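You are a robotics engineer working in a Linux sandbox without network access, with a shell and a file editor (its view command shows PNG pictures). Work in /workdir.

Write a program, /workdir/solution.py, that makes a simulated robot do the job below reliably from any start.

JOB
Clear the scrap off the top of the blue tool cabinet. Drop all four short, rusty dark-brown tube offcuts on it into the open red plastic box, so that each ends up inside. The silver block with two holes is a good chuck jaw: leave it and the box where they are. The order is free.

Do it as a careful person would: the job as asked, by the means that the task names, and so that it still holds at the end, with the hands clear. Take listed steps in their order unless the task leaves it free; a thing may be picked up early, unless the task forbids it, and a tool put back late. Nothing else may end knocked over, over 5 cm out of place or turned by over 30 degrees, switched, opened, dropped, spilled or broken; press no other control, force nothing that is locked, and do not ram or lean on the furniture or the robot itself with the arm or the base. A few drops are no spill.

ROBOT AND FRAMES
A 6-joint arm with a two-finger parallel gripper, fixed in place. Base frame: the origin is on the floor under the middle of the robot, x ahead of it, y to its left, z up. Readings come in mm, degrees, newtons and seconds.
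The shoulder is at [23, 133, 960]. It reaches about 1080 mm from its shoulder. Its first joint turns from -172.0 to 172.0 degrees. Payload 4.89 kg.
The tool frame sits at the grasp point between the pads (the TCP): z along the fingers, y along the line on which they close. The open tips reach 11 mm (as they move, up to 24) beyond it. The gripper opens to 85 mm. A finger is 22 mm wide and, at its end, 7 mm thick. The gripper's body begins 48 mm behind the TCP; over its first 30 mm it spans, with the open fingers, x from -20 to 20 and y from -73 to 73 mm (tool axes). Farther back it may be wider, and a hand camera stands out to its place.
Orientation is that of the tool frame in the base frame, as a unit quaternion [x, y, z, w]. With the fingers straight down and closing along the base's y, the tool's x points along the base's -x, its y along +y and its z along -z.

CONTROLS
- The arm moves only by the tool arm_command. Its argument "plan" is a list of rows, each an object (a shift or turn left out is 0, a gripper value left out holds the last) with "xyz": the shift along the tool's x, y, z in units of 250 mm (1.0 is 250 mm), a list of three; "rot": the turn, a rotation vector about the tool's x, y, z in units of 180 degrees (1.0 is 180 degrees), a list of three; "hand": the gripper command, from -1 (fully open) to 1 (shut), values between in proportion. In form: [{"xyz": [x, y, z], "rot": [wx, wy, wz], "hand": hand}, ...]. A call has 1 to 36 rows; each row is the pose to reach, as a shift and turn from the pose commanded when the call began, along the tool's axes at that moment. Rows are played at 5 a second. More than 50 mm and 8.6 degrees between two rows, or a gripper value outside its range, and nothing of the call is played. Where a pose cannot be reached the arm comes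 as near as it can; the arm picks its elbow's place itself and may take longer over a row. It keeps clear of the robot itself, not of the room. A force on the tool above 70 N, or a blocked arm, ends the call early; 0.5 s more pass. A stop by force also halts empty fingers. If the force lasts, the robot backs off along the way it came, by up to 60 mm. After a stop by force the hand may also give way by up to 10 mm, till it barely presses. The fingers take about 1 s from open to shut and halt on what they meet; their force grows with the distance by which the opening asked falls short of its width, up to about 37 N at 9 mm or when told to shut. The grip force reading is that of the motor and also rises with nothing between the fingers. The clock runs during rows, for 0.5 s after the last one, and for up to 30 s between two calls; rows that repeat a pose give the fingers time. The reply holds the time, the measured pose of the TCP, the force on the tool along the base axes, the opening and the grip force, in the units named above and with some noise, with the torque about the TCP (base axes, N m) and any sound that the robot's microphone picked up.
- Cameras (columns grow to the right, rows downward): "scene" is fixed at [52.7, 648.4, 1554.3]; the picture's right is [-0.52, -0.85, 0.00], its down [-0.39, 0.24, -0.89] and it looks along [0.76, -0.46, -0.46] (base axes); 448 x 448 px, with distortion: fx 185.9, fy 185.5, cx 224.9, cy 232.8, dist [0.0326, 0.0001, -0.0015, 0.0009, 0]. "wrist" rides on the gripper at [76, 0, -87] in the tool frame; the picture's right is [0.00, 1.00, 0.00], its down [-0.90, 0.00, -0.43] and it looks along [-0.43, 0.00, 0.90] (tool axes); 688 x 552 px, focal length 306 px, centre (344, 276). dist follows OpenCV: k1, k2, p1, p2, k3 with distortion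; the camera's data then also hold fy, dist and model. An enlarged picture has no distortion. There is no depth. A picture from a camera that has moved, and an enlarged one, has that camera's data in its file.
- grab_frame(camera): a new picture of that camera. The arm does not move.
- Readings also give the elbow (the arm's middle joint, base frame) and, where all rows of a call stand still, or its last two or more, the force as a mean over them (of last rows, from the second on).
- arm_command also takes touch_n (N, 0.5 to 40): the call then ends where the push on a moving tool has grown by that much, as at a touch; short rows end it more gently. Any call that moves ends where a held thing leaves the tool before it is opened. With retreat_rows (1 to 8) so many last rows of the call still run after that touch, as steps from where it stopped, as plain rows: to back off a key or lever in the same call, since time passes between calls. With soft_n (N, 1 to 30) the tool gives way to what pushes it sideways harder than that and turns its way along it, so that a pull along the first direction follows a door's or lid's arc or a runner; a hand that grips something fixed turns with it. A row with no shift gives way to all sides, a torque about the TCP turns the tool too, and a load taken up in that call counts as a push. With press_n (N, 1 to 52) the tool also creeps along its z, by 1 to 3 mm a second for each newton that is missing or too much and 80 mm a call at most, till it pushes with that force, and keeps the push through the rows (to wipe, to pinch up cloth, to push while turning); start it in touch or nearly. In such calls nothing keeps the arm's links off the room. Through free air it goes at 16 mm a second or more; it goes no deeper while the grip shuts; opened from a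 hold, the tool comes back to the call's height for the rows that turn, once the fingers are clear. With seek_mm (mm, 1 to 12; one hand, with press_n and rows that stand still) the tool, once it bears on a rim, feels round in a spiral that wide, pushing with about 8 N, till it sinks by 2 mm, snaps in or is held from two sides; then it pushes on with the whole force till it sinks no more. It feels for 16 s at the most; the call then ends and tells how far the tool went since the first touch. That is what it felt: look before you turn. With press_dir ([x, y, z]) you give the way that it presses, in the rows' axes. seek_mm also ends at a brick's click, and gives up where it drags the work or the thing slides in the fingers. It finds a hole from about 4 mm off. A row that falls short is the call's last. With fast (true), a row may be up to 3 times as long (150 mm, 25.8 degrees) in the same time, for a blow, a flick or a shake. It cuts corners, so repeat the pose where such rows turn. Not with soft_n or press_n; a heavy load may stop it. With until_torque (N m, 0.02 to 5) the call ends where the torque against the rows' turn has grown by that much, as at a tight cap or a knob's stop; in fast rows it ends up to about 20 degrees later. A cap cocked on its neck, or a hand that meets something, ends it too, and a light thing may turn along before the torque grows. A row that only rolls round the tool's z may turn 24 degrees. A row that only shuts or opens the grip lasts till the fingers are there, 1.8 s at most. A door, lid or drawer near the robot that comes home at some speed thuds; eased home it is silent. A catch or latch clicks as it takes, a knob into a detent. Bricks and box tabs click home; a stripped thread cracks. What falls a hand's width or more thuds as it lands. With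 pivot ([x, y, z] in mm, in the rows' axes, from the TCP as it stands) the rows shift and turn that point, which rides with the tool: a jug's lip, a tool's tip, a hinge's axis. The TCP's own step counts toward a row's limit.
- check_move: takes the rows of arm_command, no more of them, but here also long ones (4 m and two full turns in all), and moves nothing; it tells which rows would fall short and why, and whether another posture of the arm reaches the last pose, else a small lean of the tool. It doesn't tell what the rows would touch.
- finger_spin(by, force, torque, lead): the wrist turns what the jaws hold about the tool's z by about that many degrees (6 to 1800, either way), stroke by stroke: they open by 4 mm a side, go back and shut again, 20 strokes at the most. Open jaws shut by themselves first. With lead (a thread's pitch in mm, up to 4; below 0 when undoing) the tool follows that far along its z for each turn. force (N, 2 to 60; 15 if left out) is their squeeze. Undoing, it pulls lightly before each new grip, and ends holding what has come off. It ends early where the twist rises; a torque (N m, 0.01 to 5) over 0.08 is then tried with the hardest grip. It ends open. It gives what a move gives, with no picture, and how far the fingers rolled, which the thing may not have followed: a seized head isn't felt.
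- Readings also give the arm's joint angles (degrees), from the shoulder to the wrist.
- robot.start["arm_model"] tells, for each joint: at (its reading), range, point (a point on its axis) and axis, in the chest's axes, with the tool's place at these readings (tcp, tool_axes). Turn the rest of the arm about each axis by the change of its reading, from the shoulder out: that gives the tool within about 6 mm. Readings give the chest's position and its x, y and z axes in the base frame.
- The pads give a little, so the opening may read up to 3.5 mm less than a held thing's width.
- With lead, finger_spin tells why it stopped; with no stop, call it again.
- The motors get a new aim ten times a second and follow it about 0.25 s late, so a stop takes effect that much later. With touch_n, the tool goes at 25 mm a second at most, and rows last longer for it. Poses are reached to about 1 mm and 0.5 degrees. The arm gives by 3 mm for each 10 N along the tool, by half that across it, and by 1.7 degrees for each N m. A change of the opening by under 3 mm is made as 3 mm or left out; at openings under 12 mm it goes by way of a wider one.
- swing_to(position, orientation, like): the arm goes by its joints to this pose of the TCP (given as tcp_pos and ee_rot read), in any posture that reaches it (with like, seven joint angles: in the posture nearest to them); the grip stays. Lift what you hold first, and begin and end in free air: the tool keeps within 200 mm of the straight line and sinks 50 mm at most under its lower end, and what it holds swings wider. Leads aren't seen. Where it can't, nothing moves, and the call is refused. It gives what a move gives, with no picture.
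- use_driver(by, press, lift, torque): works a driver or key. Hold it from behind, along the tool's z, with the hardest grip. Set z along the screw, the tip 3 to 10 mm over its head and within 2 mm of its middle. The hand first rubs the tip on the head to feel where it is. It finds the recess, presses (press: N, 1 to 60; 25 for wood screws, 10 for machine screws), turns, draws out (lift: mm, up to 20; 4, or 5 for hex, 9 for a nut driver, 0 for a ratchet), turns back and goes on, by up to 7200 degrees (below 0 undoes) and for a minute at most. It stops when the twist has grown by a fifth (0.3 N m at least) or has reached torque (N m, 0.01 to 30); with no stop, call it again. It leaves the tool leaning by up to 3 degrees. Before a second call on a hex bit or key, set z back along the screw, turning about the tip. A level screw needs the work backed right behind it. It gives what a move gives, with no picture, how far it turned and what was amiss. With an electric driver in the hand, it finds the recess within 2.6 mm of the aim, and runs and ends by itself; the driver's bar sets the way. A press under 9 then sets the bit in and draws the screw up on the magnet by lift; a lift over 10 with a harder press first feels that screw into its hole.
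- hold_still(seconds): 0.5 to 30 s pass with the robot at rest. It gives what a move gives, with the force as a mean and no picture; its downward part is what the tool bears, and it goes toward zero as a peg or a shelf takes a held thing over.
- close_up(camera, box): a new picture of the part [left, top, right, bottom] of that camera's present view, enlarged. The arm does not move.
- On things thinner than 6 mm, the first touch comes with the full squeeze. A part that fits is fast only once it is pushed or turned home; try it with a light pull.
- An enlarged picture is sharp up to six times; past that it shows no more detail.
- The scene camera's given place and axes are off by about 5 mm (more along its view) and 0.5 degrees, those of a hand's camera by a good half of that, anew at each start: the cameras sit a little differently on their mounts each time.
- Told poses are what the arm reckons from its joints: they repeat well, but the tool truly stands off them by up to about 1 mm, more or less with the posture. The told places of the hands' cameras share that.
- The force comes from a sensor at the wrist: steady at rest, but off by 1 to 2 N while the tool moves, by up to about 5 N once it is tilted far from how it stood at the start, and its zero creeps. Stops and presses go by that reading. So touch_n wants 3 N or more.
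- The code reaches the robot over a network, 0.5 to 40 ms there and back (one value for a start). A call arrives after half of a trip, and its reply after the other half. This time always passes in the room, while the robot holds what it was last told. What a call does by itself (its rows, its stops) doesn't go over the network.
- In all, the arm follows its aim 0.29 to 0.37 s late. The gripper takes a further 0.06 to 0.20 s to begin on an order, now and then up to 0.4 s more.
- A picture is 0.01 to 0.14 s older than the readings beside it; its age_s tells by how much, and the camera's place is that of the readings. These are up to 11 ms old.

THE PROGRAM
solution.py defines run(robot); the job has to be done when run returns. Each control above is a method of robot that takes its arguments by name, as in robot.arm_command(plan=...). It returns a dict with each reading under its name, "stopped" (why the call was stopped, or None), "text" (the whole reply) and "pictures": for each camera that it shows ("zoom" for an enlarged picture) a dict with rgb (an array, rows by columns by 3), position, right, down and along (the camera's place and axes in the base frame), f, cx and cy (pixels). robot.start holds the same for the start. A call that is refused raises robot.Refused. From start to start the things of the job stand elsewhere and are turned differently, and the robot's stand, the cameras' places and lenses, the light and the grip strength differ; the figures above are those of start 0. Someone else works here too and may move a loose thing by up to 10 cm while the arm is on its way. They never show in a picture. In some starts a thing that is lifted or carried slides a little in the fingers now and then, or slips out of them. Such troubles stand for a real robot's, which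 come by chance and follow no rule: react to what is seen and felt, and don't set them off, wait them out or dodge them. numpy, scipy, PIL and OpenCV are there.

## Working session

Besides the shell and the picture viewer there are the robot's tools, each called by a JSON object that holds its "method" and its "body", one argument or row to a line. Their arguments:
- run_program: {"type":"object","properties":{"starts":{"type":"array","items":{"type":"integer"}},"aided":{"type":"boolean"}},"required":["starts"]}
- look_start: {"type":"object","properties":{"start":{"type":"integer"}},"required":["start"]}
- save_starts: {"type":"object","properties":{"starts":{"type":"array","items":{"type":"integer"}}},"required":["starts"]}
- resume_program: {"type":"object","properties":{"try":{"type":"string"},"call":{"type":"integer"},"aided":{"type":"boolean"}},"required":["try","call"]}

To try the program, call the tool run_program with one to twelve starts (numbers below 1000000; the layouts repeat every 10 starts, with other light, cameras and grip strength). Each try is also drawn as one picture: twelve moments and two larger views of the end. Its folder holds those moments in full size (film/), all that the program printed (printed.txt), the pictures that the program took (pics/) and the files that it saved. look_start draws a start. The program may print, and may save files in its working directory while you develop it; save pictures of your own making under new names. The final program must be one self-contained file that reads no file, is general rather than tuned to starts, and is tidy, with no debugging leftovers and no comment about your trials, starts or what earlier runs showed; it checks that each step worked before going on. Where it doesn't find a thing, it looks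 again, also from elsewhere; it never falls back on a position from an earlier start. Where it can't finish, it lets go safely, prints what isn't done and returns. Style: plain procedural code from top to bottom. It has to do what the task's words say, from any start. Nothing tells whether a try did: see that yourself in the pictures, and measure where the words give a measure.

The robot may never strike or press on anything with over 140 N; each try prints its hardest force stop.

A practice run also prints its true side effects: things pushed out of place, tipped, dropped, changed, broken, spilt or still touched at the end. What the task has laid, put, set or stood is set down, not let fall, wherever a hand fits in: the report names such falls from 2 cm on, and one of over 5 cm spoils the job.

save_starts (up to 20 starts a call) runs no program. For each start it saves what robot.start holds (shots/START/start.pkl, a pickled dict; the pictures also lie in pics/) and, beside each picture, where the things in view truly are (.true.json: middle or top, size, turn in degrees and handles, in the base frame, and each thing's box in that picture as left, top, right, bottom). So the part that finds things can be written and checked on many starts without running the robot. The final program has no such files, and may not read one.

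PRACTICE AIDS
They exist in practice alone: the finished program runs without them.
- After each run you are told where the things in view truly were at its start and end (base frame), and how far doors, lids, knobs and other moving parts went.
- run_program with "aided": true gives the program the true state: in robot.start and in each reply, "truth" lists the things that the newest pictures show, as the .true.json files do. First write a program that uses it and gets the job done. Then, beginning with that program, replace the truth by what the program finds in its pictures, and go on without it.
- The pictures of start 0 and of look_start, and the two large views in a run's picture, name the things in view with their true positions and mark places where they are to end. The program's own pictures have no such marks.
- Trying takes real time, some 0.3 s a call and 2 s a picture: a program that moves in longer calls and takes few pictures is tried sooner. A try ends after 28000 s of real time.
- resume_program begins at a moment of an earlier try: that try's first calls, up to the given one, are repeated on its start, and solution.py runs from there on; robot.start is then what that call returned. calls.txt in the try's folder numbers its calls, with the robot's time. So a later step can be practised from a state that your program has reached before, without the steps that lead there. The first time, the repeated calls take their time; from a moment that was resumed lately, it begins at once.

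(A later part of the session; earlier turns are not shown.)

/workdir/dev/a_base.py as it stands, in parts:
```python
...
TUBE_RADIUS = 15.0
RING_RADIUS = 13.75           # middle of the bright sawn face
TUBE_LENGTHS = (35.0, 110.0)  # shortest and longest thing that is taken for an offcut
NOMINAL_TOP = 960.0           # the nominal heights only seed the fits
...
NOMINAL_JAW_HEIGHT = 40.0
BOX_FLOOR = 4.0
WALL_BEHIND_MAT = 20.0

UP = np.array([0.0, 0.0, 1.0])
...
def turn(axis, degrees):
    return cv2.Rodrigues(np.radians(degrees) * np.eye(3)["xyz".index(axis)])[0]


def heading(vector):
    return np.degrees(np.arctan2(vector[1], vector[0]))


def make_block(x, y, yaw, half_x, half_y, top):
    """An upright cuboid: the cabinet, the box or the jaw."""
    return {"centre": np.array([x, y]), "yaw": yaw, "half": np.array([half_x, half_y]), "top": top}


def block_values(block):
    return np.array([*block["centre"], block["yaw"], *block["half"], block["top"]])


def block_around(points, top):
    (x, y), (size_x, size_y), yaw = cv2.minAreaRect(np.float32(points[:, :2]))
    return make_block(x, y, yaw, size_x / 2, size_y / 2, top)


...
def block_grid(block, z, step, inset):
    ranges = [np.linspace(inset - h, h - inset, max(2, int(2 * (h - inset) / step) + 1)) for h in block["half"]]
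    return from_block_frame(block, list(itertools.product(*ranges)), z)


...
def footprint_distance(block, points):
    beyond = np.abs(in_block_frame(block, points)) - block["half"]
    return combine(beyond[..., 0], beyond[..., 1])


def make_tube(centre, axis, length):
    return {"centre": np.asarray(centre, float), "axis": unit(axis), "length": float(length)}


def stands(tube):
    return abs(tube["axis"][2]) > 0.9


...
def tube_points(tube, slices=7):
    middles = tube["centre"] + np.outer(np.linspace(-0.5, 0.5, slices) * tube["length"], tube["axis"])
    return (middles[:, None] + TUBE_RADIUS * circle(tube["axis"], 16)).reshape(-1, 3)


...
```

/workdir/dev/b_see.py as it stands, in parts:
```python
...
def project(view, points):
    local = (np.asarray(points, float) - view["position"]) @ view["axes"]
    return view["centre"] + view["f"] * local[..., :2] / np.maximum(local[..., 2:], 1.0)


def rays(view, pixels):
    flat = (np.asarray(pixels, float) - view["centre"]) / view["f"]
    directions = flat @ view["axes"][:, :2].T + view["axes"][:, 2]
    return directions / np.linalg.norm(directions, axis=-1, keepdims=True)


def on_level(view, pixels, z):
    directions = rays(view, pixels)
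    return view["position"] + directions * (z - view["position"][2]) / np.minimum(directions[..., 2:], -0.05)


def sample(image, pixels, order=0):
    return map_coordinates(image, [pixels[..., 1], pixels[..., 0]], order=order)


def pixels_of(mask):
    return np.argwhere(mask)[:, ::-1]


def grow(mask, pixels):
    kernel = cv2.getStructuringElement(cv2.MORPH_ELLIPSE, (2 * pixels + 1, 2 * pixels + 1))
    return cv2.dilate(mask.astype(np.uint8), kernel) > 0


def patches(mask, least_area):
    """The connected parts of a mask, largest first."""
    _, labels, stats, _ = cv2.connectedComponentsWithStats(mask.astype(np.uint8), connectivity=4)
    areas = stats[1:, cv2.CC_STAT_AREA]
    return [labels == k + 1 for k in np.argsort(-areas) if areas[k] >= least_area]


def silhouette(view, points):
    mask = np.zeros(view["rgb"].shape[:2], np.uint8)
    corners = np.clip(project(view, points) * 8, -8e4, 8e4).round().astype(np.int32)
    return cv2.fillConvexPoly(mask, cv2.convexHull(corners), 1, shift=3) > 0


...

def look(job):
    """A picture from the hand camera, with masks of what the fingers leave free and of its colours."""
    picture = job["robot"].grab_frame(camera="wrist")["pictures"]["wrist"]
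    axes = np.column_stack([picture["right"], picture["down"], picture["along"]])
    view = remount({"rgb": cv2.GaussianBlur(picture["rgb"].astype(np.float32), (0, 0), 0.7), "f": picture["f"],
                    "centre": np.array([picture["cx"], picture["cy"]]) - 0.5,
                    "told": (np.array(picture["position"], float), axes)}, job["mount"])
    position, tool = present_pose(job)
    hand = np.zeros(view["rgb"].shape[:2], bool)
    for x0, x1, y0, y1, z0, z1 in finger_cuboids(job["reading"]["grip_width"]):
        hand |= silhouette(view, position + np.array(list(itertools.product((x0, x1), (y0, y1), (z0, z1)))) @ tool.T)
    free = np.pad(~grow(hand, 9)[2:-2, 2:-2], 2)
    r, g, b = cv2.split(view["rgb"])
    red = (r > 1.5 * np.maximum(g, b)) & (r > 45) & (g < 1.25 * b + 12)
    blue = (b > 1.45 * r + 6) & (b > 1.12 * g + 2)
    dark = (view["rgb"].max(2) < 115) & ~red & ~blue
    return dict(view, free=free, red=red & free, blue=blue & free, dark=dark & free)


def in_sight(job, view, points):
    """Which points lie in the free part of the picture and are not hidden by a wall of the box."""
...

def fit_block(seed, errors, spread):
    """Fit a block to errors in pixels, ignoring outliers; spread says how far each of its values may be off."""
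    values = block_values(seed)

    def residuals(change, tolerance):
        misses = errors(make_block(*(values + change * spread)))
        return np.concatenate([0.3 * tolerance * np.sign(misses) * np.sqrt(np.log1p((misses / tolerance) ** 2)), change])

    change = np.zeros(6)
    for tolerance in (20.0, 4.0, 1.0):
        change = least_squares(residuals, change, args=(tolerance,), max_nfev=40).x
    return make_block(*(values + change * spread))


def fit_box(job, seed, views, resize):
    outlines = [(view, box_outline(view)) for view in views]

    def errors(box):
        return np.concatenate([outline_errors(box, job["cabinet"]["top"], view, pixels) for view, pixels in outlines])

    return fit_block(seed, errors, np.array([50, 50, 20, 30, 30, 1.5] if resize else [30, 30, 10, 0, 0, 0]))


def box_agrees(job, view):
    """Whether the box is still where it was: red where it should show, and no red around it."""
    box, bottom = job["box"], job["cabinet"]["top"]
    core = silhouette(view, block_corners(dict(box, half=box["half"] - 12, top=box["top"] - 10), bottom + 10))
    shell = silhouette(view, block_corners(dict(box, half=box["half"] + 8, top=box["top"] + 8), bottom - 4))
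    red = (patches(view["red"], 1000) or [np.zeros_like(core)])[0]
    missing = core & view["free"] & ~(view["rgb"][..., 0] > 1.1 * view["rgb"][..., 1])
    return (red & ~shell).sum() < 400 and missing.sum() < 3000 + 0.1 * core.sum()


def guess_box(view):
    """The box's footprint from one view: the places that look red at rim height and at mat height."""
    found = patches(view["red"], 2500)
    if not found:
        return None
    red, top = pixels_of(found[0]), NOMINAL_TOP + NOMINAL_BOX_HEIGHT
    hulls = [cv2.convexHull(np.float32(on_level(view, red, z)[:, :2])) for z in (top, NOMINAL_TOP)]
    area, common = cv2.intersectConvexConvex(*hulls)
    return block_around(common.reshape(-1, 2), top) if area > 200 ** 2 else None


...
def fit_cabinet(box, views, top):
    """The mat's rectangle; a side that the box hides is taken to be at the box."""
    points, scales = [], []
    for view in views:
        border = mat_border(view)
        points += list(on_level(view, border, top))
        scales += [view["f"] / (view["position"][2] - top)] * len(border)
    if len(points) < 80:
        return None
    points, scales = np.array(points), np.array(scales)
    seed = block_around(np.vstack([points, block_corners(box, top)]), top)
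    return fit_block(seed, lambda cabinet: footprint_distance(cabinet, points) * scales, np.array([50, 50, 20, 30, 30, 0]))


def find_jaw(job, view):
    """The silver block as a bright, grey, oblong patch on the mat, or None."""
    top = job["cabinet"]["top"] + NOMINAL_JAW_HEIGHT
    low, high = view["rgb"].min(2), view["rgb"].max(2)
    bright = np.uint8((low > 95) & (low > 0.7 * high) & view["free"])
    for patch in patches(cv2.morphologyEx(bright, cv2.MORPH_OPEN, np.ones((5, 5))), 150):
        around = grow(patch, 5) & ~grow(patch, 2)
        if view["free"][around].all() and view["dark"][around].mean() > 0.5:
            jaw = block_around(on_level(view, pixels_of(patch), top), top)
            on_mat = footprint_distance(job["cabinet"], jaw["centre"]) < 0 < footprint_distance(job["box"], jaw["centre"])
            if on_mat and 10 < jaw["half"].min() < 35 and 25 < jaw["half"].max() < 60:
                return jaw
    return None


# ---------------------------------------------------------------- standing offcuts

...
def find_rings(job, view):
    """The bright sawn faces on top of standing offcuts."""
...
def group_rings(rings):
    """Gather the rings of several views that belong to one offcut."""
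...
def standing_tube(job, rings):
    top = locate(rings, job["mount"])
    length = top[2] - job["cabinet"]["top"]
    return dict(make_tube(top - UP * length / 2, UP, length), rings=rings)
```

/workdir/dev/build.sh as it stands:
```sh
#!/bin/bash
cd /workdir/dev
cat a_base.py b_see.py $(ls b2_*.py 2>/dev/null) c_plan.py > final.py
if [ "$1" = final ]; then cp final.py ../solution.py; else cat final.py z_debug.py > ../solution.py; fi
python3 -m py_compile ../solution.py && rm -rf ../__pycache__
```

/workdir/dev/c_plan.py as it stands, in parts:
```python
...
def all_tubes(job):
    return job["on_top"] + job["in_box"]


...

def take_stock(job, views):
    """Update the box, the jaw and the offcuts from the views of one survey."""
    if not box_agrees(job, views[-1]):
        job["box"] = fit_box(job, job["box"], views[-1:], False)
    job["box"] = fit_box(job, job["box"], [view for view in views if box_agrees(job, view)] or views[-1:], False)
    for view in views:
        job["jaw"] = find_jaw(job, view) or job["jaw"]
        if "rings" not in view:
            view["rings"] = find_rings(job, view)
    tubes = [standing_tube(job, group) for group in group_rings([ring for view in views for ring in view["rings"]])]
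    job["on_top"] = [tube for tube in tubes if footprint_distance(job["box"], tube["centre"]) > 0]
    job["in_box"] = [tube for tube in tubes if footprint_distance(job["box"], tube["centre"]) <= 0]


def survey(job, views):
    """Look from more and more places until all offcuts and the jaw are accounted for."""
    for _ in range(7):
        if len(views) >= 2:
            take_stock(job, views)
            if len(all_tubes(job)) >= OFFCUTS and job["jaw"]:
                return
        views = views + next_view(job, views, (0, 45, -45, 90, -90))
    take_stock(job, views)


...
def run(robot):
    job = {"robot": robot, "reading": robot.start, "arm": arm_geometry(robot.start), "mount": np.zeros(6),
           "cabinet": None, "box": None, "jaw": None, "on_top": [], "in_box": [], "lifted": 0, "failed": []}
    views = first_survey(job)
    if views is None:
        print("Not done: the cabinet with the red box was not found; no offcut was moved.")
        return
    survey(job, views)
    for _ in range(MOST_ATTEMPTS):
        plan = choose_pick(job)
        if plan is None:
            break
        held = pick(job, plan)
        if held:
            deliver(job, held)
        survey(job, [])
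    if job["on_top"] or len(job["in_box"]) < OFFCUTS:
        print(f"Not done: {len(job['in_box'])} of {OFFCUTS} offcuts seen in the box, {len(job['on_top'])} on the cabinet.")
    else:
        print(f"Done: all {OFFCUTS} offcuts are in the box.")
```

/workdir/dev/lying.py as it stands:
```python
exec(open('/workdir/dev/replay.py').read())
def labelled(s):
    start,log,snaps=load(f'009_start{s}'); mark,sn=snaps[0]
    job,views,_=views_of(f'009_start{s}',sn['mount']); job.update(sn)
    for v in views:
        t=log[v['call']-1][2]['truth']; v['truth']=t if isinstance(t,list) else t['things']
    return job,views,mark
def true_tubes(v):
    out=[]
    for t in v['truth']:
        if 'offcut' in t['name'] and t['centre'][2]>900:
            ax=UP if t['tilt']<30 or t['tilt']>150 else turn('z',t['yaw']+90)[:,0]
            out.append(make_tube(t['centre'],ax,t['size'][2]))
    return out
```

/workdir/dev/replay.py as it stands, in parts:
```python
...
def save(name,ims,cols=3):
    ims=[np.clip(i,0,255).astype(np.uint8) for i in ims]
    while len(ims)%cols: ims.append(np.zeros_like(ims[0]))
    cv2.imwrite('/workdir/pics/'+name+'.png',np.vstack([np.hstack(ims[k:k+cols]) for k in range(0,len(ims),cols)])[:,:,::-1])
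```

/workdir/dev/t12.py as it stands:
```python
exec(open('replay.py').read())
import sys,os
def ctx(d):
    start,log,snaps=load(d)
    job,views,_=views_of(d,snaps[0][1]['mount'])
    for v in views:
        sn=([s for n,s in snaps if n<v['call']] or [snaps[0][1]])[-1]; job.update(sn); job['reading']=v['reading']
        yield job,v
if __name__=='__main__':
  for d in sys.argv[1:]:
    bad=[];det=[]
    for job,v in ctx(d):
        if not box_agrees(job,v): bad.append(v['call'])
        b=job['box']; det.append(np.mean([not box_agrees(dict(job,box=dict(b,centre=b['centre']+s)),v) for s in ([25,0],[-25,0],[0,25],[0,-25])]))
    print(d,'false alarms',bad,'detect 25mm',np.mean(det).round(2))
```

View /workdir/pics/a.png

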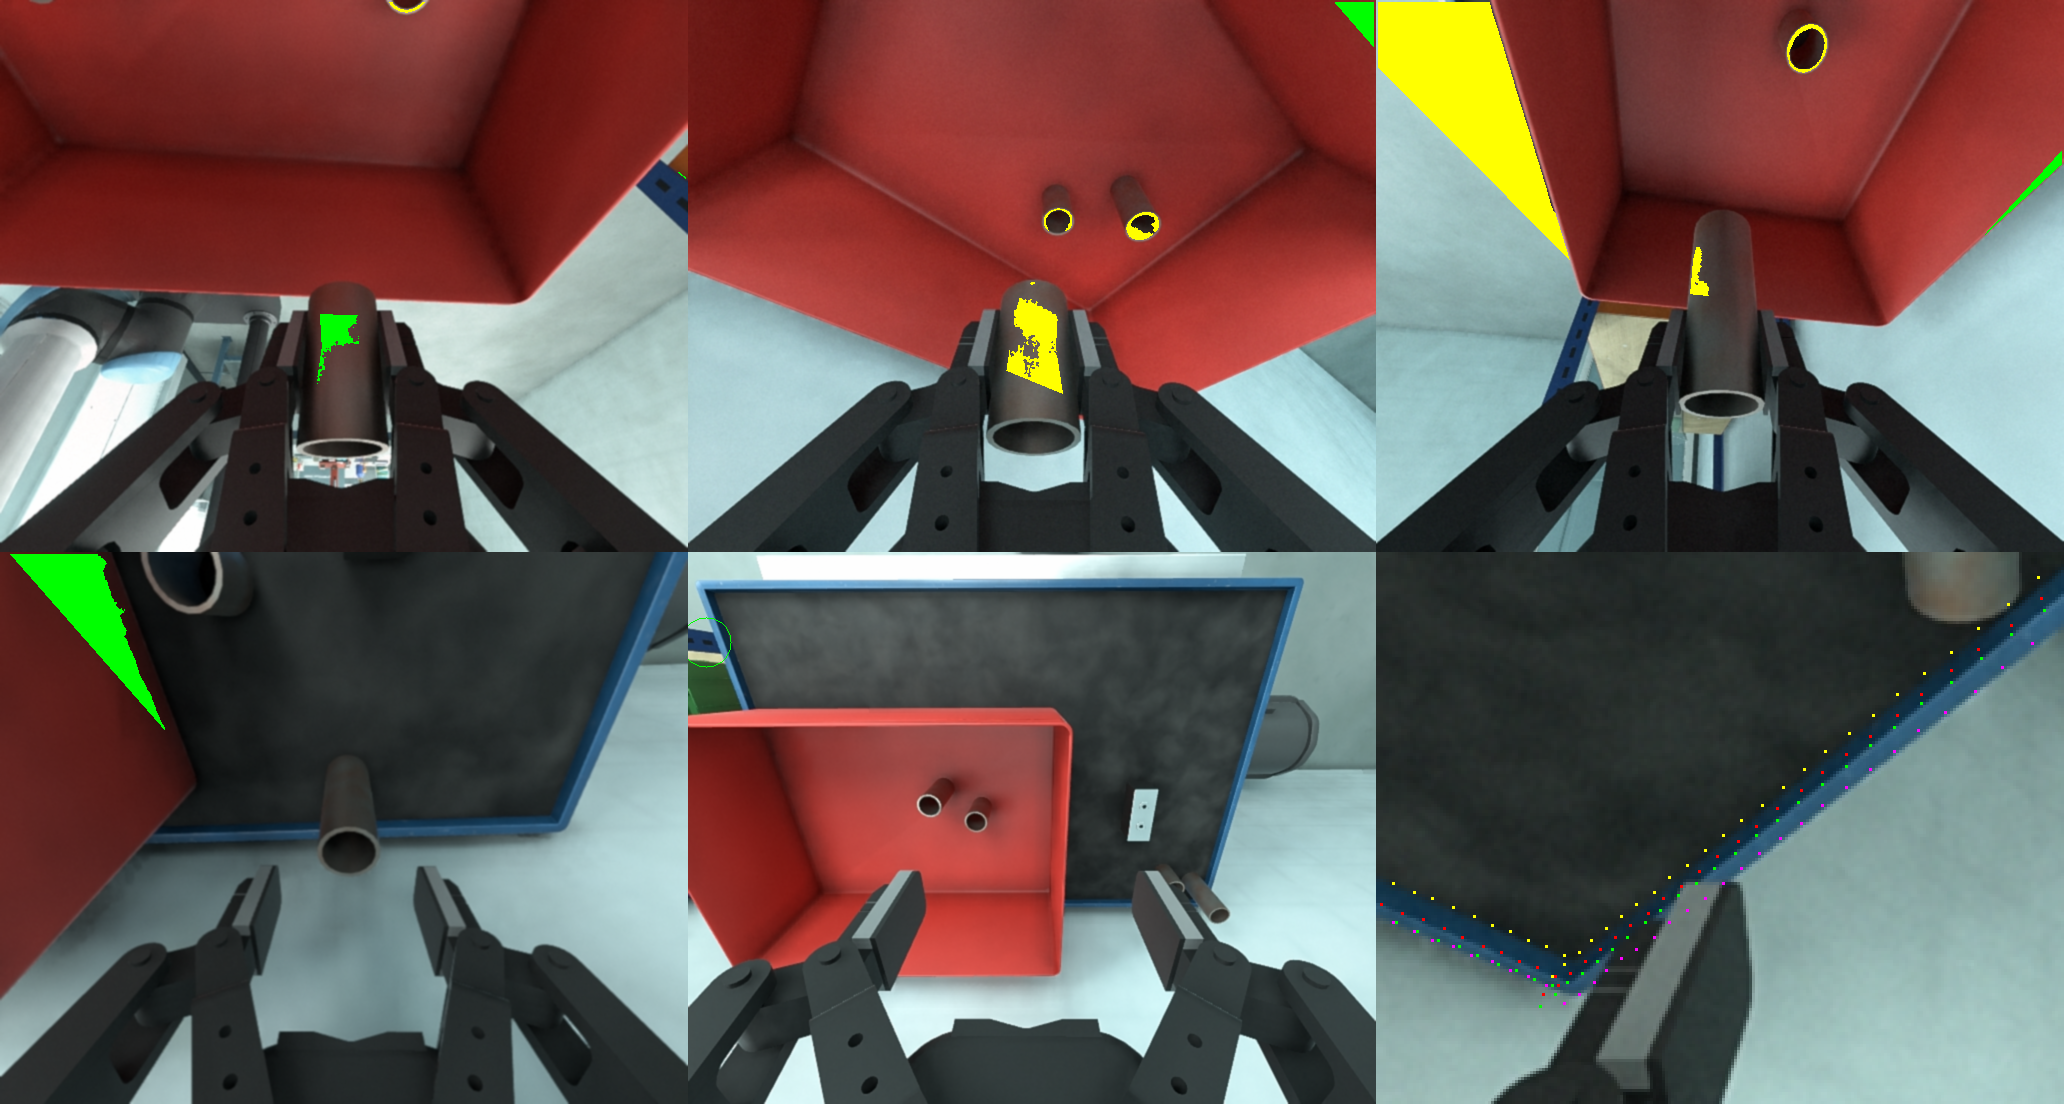

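```bash
cd /workdir/dev; python3 - <<'E'
s=open('a_base.py').read()
s=s.replace("WALL_BEHIND_MAT = 20.0\n","LIP_HEIGHT = 12.0\nWALL_BEHIND_MAT = 20.0\n")
s=s.replace("TUBE_LENGTHS =","LIT_RADIUS = 13.5             # how far from its axis a lying offcut looks bright\nTUBE_LENGTHS =")
open('a_base.py','w').write(s)
s=open('b_see.py').read()
def rep(a,b,new):
    global s
    i=s.index(a); j=s.index(b,i); s=s[:i]+new+s[j:]
rep('def box_agrees','def guess_box','''def meets_box(job, view, pixels, margin):
    """Which lines of sight meet the box, taken as solid and larger by the margin."""
    box, axes = job["box"], turn("z", job["box"]["yaw"])
    eye = (view["position"] - [*box["centre"], 0]) @ axes
    bounds = np.array([[*(-box["half"] - margin), job["cabinet"]["top"] - margin], [*(box["half"] + margin), box["top"] + margin]])
    crossings = (bounds - eye)[:, None] / (rays(view, pixels) @ axes + 1e-9)
    return crossings.min(0).max(1).clip(0) < crossings.max(0).min(1)


def box_agrees(job, view):
    """Whether the box is still where it was: red where it should show, and no red around it."""
    pixels = pixels_of(view["free"][::4, ::4]) * 4
    red = sample((patches(view["red"], 1000) or [view["red"]])[0], pixels)
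    reddish = sample(view["rgb"][..., 0] > 1.1 * view["rgb"][..., 1], pixels)
    core = meets_box(job, view, pixels, -12)
    return (red & ~meets_box(job, view, pixels, 8)).sum() < 30 and (core & ~reddish).sum() < 200 + 0.1 * core.sum()


''')
s=s.replace('''def look(job):
    """A picture from the hand camera, with masks of what the fingers leave free and of its colours."""''','''def look(job, held=None):
    """A picture from the hand camera, with masks of what the hand leaves free and of its colours."""''')
s=s.replace('''    free = np.pad(~grow(hand, 9)''','''    if held:
        hand |= grow(silhouette(view, position + tube_points(dict(held, length=held["length"] + 30)) @ tool.T), 15)
    free = np.pad(~grow(hand, 9)''')
rep('def find_jaw','# ---------------------------------------------------------------- standing','''def against_mat(job, view):
    """The logarithm of each pixel's red, green and blue relative to the mat, or None if that is not in view."""
    spots = block_grid(job["cabinet"], job["cabinet"]["top"], 10, 5)
    spots = spots[(footprint_distance(job["box"], spots) > 5) & in_sight(job, view, spots)]
    if len(spots) < 40:
        return None
    channels = cv2.split(cv2.GaussianBlur(np.log(view["rgb"] + 8), (0, 0), 0.8))
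    return [channel - np.median(sample(channel, project(view, spots))) for channel in channels]


def find_jaw(job, view):
    """The silver block as a bright, cool, oblong patch on the mat, or None."""
    colours, top = against_mat(job, view), job["cabinet"]["top"] + NOMINAL_JAW_HEIGHT
    if colours is None:
        return None
    r, g, b = colours
    bright = np.uint8((g > 0.65) & (np.abs(r - b) < 0.25) & view["free"])
    for patch in patches(cv2.morphologyEx(bright, cv2.MORPH_OPEN, np.ones((5, 5))), 150):
        around = grow(patch, 5) & ~grow(patch, 2)
        if view["free"][around].all() and view["dark"][around].mean() > 0.5 and np.median((g - b)[patch]) < 0.018:
            points = on_level(view, pixels_of(patch), top)
            jaw = block_around(points, top)
            on_mat = footprint_distance(job["cabinet"], jaw["centre"]) < 0 < footprint_distance(job["box"], jaw["centre"])
            same_size = not job["jaw"] or np.abs(np.sort(jaw["half"]) - np.sort(job["jaw"]["half"])).max() < 5
            if on_mat and same_size and 10 < jaw["half"].min() < 25 and 30 < jaw["half"].max() < 55:
                return jaw
    return None


''')
open('b_see.py','w').write(s)
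open('b2_lying.py','w').write('''# ---------------------------------------------------------------- lying offcuts

def rust_patch(job, view, standing):
    """Masks of what is brighter and browner than the mat, and of where a lying offcut would show."""
    colours = against_mat(job, view)
    if colours is None:
        return {"view": view, "rust": np.zeros_like(view["free"]), "open": np.zeros_like(view["free"])}
    r, g, b = colours
    height, width = g.shape
    points = on_level(view, pixels_of(np.ones((height, width))[::2, ::2]) * 2 + 0.5, job["cabinet"]["top"] + 20)
    shown = np.uint8(in_sight(job, view, points) & (footprint_distance(job["cabinet"], points) < 12))
    shown = cv2.resize(shown.reshape(g[::2, ::2].shape), (width, height), interpolation=cv2.INTER_NEAREST) > 0
    for tube in standing:
        shown &= ~silhouette(view, tube_points(tube))
    rust = shown & (g > 0.22) & (r - b > 0.03) & (r - b < 0.55) & (cv2.GaussianBlur(g - b, (0, 0), 2) > 0.012)
    rust = cv2.morphologyEx(cv2.morphologyEx(np.uint8(rust), cv2.MORPH_CLOSE, np.ones((2, 2))), cv2.MORPH_OPEN, np.ones((4, 4)))
    return {"view": view, "rust": rust > 0, "open": ~grow(~shown, 3)}


def best_strip(view, patch, level):
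    """The offcut, lying at this level, that best covers a patch; None if the patch is too small for one."""
    points = on_level(view, pixels_of(patch), level)
    profile = np.concatenate([np.full(9, -1), [0], np.ones(27), [0], np.full(9, -1)])
    options = []
    for yaw in range(0, 180, 5):
        across = points @ turn("z", yaw)[:, 1]
        fits = np.convolve(np.bincount(np.round(across - across.min()).astype(int)), profile)
        options.append((fits.max(), yaw, across.min() + fits.argmax() - len(profile) // 2))
    _, yaw, middle = max(options)
    along, across, _ = (points @ turn("z", yaw)).T
    strip = np.abs(across - middle) < TUBE_RADIUS
    first, last = np.quantile(along[strip], [0.01, 0.99])
    if not TUBE_LENGTHS[0] < last - first < 2 * TUBE_LENGTHS[1] or across[strip].std() < 4.5:
        return None
    return make_tube(turn("z", yaw) @ [(first + last) / 2, middle, level], turn("z", yaw)[:, 0], min(last - first, TUBE_LENGTHS[1]))


def rust_shares(tube, sightings):
    """For each view that shows the offcut's place, the share of its back that looks rusty."""
    spine = tube["centre"] + np.outer(np.linspace(-0.4, 0.4, 9) * tube["length"], tube["axis"])
    back = np.vstack([spine + 8 * UP + side * np.cross(UP, tube["axis"]) for side in (-8, 0, 8)])
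    shares = []
    for sighting in sightings:
        pixels = project(sighting["view"], back)
        shown = sample(sighting["open"], pixels)
        if shown.mean() > 0.4:
            shares.append(sample(sighting["rust"], pixels)[shown].mean())
    return shares


def surface_errors(tube, view, pixels):
    """How many mm each line of sight passes outside the bright part of a lying offcut."""
    directions, offset, axis = rays(view, pixels), view["position"] - tube["centre"], tube["axis"]
    flat, side = directions - np.outer(directions @ axis, axis), offset - (offset @ axis) * axis
    speed = (flat ** 2).sum(1) + 1e-9
    nearest = -(flat @ side) / speed
    miss = np.linalg.norm(side + nearest[:, None] * flat, axis=1)
    entry = nearest - np.sqrt((TUBE_RADIUS ** 2 - np.minimum(miss, LIT_RADIUS) ** 2) / speed)
    return np.maximum(miss - LIT_RADIUS, np.abs(offset @ axis + entry * (directions @ axis)) - tube["length"] / 2)


def fit_lying(seed, sightings, level):
    """Fit an offcut to its outlines: flat at the given level, unless they show it to be propped up."""
    outlines = []
    for sighting in sightings:
        pixels = pixels_of(sighting["rust"] & grow(~sighting["rust"], 1) & sighting["open"])
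        outlines.append((sighting["view"], pixels[np.abs(surface_errors(seed, sighting["view"], pixels)) < 9]))

    def build(x, y, z, yaw, pitch, length):
        return make_tube([x, y, z], (turn("z", yaw) @ turn("y", pitch))[:, 0], length)

    def errors(values):
        tube = build(*values)
        return np.concatenate([surface_errors(tube, view, pixels) for view, pixels in outlines])

    values = robust_fit(errors, np.array([*seed["centre"], heading(seed["axis"]), 0, seed["length"]]), [8, 8, 6, 8, 5, 10])
    if values[2] < level + 9 and abs(values[4]) < 11:
        values[[2, 4]] = level, 0
        values = robust_fit(errors, values, [8, 8, 0, 8, 0, 10])
    return build(*values)


def find_lying(job, views, standing):
    """The offcuts that lie on the mat, on other things or in the box."""
    sightings, tubes = [rust_patch(job, view, standing) for view in views], []
    level = job["cabinet"]["top"] + TUBE_RADIUS
    for sighting in sightings[::-1] * 2:
        view = sighting["view"]
        for patch in patches(sighting["rust"], 150):
            strip = best_strip(view, patch & sighting["rust"], level) if (patch & sighting["rust"]).any() else None
            if strip is None:
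                continue
            sight = strip["centre"] - view["position"]
            seeds = [dict(strip, centre=strip["centre"] + sight * rise / sight[2]) for rise in range(0, 57, 4)]
            seed = max(seeds, key=lambda tube: sum(rust_shares(tube, sightings)) - tube["centre"][2] / 300)
            tube = fit_lying(seed, sightings, level + BOX_FLOOR * (footprint_distance(job["box"], seed["centre"]) < 0))
            shares = rust_shares(tube, sightings)
            if shares and max(shares) > 0.7 and np.mean(shares) > 0.4 and TUBE_LENGTHS[0] < tube["length"] < TUBE_LENGTHS[1]:
                tubes.append(dict(tube, views=views))
                for other in sightings:
                    covered = grow(silhouette(other["view"], tube_points(tube)), 1)
                    other.update(rust=other["rust"] & ~covered, open=other["open"] & ~grow(covered, 2))
    return tubes


''')
s=open('b_see.py').read()
rep('def fit_block(','def fit_box','''def robust_fit(errors, values, spread):
    """The values that make the errors small, outliers aside; spread says how far each may be off."""
    def residuals(change, tolerance):
        misses = errors(values + change * spread)
        return np.concatenate([0.3 * tolerance * np.sign(misses) * np.sqrt(np.log1p((misses / tolerance) ** 2)), change])

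    change = np.zeros(len(values))
    for tolerance in (20.0, 4.0, 1.0):
        change = least_squares(residuals, change, args=(tolerance,), max_nfev=40).x
    return values + change * spread


def fit_block(seed, errors, spread):
    return make_block(*robust_fit(lambda values: errors(make_block(*values)), block_values(seed), spread))


''')
s=s.replace('np.array([50, 50, 20, 30, 30, 1.5] if resize else [30, 30, 10, 0, 0, 0])','[50, 50, 20, 30, 30, 1.5] if resize else [30, 30, 10, 0, 0, 0]').replace('np.array([50, 50, 20, 30, 30, 0])','[50, 50, 20, 30, 30, 0]')
open('b_see.py','w').write(s)
s=open('c_plan.py').read()
rep('def take_stock','def survey(','''def take_stock(job, views):
    """Update the box, the jaw and the offcuts from the views of one survey."""
    if not all(box_agrees(job, view) for view in views):
        job["box"] = fit_box(job, job["box"], views[-2:], False)
    for view in views:
        job["jaw"] = find_jaw(job, view) or job["jaw"]
        if "rings" not in view:
            view["rings"] = find_rings(job, view)
    groups = group_rings([ring for view in views for ring in view["rings"]])
    tubes = [standing_tube(job, group) for group in groups if sum(ring["trust"] for ring in group) > SURE_RING]
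    tubes += find_lying(job, views, tubes)
    job["on_top"] = [tube for tube in tubes if footprint_distance(job["box"], tube["centre"]) > 0]
    job["in_box"] = [tube for tube in tubes if footprint_distance(job["box"], tube["centre"]) <= 0]


''')
open('c_plan.py','w').write(s)
s=open('a_base.py').read()
s=s.replace("MOST_ATTEMPTS","SURE_RING = 0.45\nMOST_ATTEMPTS",1)
open('a_base.py','w').write(s)
E
./build.sh; python3 t12.py 008_start{4,6,8}
cat > t13.py <<'E'
exec(open('lying.py').read())
import sys
def cmp(t,T):
    q=min(T,key=lambda q:np.linalg.norm(q['centre']-t['centre'])); d=t['centre']-q['centre']
    if stands(t): return f"S{'' if stands(q) and np.linalg.norm(d)<6 else '!!'+str(t['centre'])}"
    a=np.degrees(np.arccos(min(1,abs(t['axis']@q['axis']))))
    return f"L{'b' if footprint_distance(job['box'],t['centre'])<0 else ''}(u{d@q['axis']:.1f} v{d@np.cross(UP,q['axis']):.1f} z{d[2]:.0f} a{a:.0f} l{t['length']-q['length']:.0f})"+('!!'+str(t['centre']) if np.linalg.norm(d)>10 else '')
for s in (20,21,22,24,25,26,27,28):
    job,views,mark=labelled(s); jaw0=job['jaw']; views=[v for v in views if v['call']>mark]
    T=list({tuple(t['centre']):t for v in views for t in true_tubes(v)}.values())
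    print(s,'truth',''.join('S' if stands(t) else 'L' for t in T))
    for idx in [(0,),(0,1),(2,3),(0,1,2,3)]+[(0,1,k) for k in range(4,len(views)) if s not in(21,27,28) or k<0][1::2]:
        t0=time.time(); take_stock(job,[views[k] for k in idx])
        print('   ',idx,f'{time.time()-t0:.1f}s',*[cmp(t,T) for t in all_tubes(job)],'jaw',np.linalg.norm(job['jaw']['centre']-jaw0['centre']).round(1))
E
python3 t13.py
```

```text
008_start4 false alarms [93] detect 25mm 0.59
008_start6 false alarms [] detect 25mm 0.56
008_start8 false alarms [] detect 25mm 0.54
20 truth SLLL
    (0,) 0.4s S L(u-2.6 v-1.7 z0 a1 l2) L(u1.7 v2.1 z0 a2 l0) Lb(u1.2 v-0.6 z0 a8 l-1) jaw 0.5
    (0, 1) 0.6s S L(u-0.5 v0.6 z0 a0 l1) L(u0.6 v1.0 z0 a3 l0) Lb(u-3.3 v11.2 z29 a10 l1)!![ 748.  -178.1 1008.4] jaw 0.2
    (2, 3) 0.9s Lb(u1.9 v1.9 z0 a1 l-0) jaw 0.2
    (0, 1, 2, 3) 1.2s S L(u-0.5 v0.6 z0 a0 l1) L(u0.6 v1.0 z0 a3 l0) Lb(u1.4 v-3.8 z0 a1 l-1) jaw 0.2
    (0, 1, 5) 0.8s S L(u-1.1 v-1.1 z0 a0 l5) L(u-0.1 v2.4 z0 a0 l2) Lb(u-3.3 v11.2 z29 a10 l1)!![ 748.  -178.1 1008.4] jaw 0.1
21 truth SLS
    (0,) 0.4s S!![772.2 176.5 989.1] Lb(u1.7 v0.1 z2 a11 l-2) jaw 0.6
    (0, 1) 0.6s S Lb(u4.1 v1.6 z13 a12 l0)!![ 830.3 -180.2  992. ] jaw 0.6
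    (2, 3) 0.7s S Lb(u-1.5 v-0.3 z2 a8 l-2) jaw 1.2
    (0, 1, 2, 3) 0.6s S S Lb(u-0.5 v-2.2 z2 a3 l-2) jaw 1.2
22 truth LSSL
    (0,) 0.5s S S L(u-0.1 v3.6 z4 a1 l-2) jaw 1.1
    (0, 1) 0.6s S S L(u9.1 v3.0 z4 a4 l-22)!![590.1 122.2 979. ] Lb(u-5.3 v0.6 z4 a14 l-2) jaw 1.8
    (2, 3) 0.7s S S!![594.5  83.8 994.7] L(u-3.2 v1.9 z4 a1 l-9) Lb(u-2.7 v-3.6 z4 a1 l-3) jaw 3.0
    (0, 1, 2, 3) 0.7s S S L(u-0.9 v3.0 z4 a1 l-4) Lb(u-3.7 v-3.1 z4 a2 l-3) jaw 3.0
    (0, 1, 5) 0.9s S S L(u1.3 v-1.7 z4 a4 l1) Lb(u-5.3 v0.6 z4 a14 l-2) jaw 3.3
24 truth SSLL
    (0,) 0.4s S S L(u-2.3 v-1.1 z1 a0 l1) L(u8.2 v2.3 z-39 a3 l10)!![611.4  25.5 976. ] jaw 0.0
    (0, 1) 0.5s S S L(u0.8 v0.6 z6 a2 l0) L(u-1.7 v0.7 z10 a1 l-1)!![684.6  99.2 985.5] jaw 0.0
    (2, 3) 0.7s S L(u-23.3 v15.2 z-39 a1 l9)!![631.1  53.2 976. ] L(u4.0 v-4.7 z1 a2 l2) jaw 0.0
    (0, 1, 2, 3) 0.6s S S L(u-7.0 v0.7 z3 a2 l16) L(u1.1 v-1.8 z1 a1 l6) jaw 0.0
    (0, 1, 5) 0.8s S S L(u0.8 v-1.0 z1 a1 l1) L(u11.5 v0.6 z1 a1 l25)!![ 609.    22.6 1015.7] jaw 0.0
    (0, 1, 7) 0.8s S S L(u-1.0 v0.7 z2 a1 l-0) L(u1.3 v-1.7 z1 a0 l1) jaw 0.0
25 truth LLLL
    (0,) 0.7s L(u0.3 v-4.3 z1 a1 l0) L(u3.1 v1.4 z1 a2 l1) Lb(u3.0 v5.2 z1 a3 l-2) jaw 0.5
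    (0, 1) 0.7s L(u-1.4 v-0.9 z11 a1 l-2)!![622.7  68.9 985.6] L(u2.0 v-2.4 z1 a0 l-0) L(u0.7 v1.4 z1 a2 l-2) Lb(u-1.7 v9.8 z13 a3 l-6)!![ 767. -229.  992.] jaw 0.5
    (2, 3) 1.1s L(u1.9 v-3.5 z1 a1 l-2) L(u8.3 v2.6 z1 a1 l-8) L(u4.8 v8.1 z1 a2 l-1) Lb(u0.5 v1.2 z1 a6 l-1) jaw 0.6
    (0, 1, 2, 3) 0.9s L(u1.1 v-3.3 z1 a0 l-1) L(u2.8 v-1.1 z14 a4 l-3)!![596.2  16.1 989.3] L(u-3.4 v-0.0 z19 a1 l-2)!![760.8 153.7 993.5] Lb(u-2.7 v9.1 z12 a2 l-4)!![ 765.9 -229.6  990.8] jaw 0.6
    (0, 1, 5) 1.0s L(u-2.8 v1.0 z14 a1 l-2)!![761.  154.9 989.2] L(u-1.0 v-1.2 z11 a2 l-3)!![622.5  69.3 985.5] L(u0.8 v1.4 z1 a2 l-2) Lb(u-1.7 v9.8 z13 a3 l-6)!![ 767. -229.  992.] jaw 0.6
    (0, 1, 7) 1.1s L(u-0.1 v-0.4 z1 a1 l0) L(u1.6 v0.6 z1 a0 l-1) L(u3.0 v-1.9 z1 a0 l-1) Lb(u-1.7 v9.8 z13 a3 l-6)!![ 767. -229.  992.] jaw 0.5
26 truth LSSS
    (0,) 0.3s S S S Lb(u-2.7 v-3.6 z1 a1 l-2) jaw 0.6
    (0, 1) 0.5s S S S Lb(u-2.6 v-4.2 z1 a1 l-2) jaw 1.9
    (2, 3) 0.7s S S Lb(u4.1 v-5.3 z12 a2 l-13)!![ 715.9 -201.7  990.5] jaw 0.6
    (0, 1, 2, 3) 0.5s S S S Lb(u2.0 v-2.7 z1 a2 l-11) jaw 0.6
    (0, 1, 5) 0.6s S S S Lb(u-2.6 v-4.2 z1 a1 l-2) jaw 1.9
27 truth SLS
    (0,) 0.3s S S Lb(u-3.5 v0.2 z2 a17 l-7) jaw 0.6
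    (0, 1) 0.4s S S Lb(u9.6 v-5.7 z28 a19 l-16)!![ 830.3 -232.9 1006.9] jaw 0.5
    (2, 3) 0.5s Lb(u-2.7 v0.2 z2 a1 l-2) jaw 0.5
    (0, 1, 2, 3) 0.5s S S Lb(u-2.6 v1.0 z2 a0 l-3) jaw 0.5
28 truth SLL
    (0,) 0.4s S L(u-4.1 v2.9 z-1 a0 l2) jaw 0.6
    (0, 1) 0.5s S L(u-1.3 v2.9 z-1 a0 l-4) Lb(u0.8 v2.2 z11 a1 l-2)!![ 737.7 -318.6  989.9] jaw 0.6
    (2, 3) 0.7s S L(u-1.1 v-3.4 z-1 a0 l2) Lb(u10.4 v-3.8 z19 a2 l-5)!![ 737.3 -307.2  998.2] jaw 0.5
    (0, 1, 2, 3) 0.6s S L(u-2.9 v2.0 z10 a1 l-0)!![634.5  73.9 985. ] Lb(u1.2 v-2.4 z-1 a0 l-1) jaw 0.5
```

```bash
cd /workdir/dev; python3 - <<'E'
exec(open('lying.py').read())
ims=[]
for s,idx in ((20,(0,1,5)),(22,(0,1,2,3,5)),(24,(0,1,2,3,5)),(25,(0,1,2,3)),(28,(1,2)),(27,(0,1))):
    job,views,mark=labelled(s); views=[v for v in views if v['call']>mark]
    T=list({tuple(t['centre']):t for v in views for t in true_tubes(v)}.values())
    for k in idx:
        v=views[k]; sg=rust_patch(job,v,[t for t in T if stands(t)])
        L=[t for t in T if not stands(t) and in_sight(job,v,tube_points(t)).mean()>.4]
        if s not in(27,28): L=[t for t in L if footprint_distance(job['box'],t['centre'])>0][-1:] or L[:1]
        for t in L[:2]:
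            P=project(v,tube_points(t)); c=P.mean(0); h=max(np.ptp(P,axis=0).max()*0.7,30); S=150/h
            M=np.array([[S,0,150-S*c[0]],[0,S,150-S*c[1]]])
            im=cv2.warpAffine(v['rgb'],M,(300,300)); im=255*(im/255)**0.7
            m=cv2.warpAffine(np.float32(sg['rust']),M,(300,300))>0.5
            im[m&grow(~m,1)]=(255,255,0)
            cv2.polylines(im,[cv2.convexHull(np.int32((P-c)*S+150))],True,(0,255,255),1); ims.append(im)
save('a',ims[:24],6)
E
```

```text
(no output)
```

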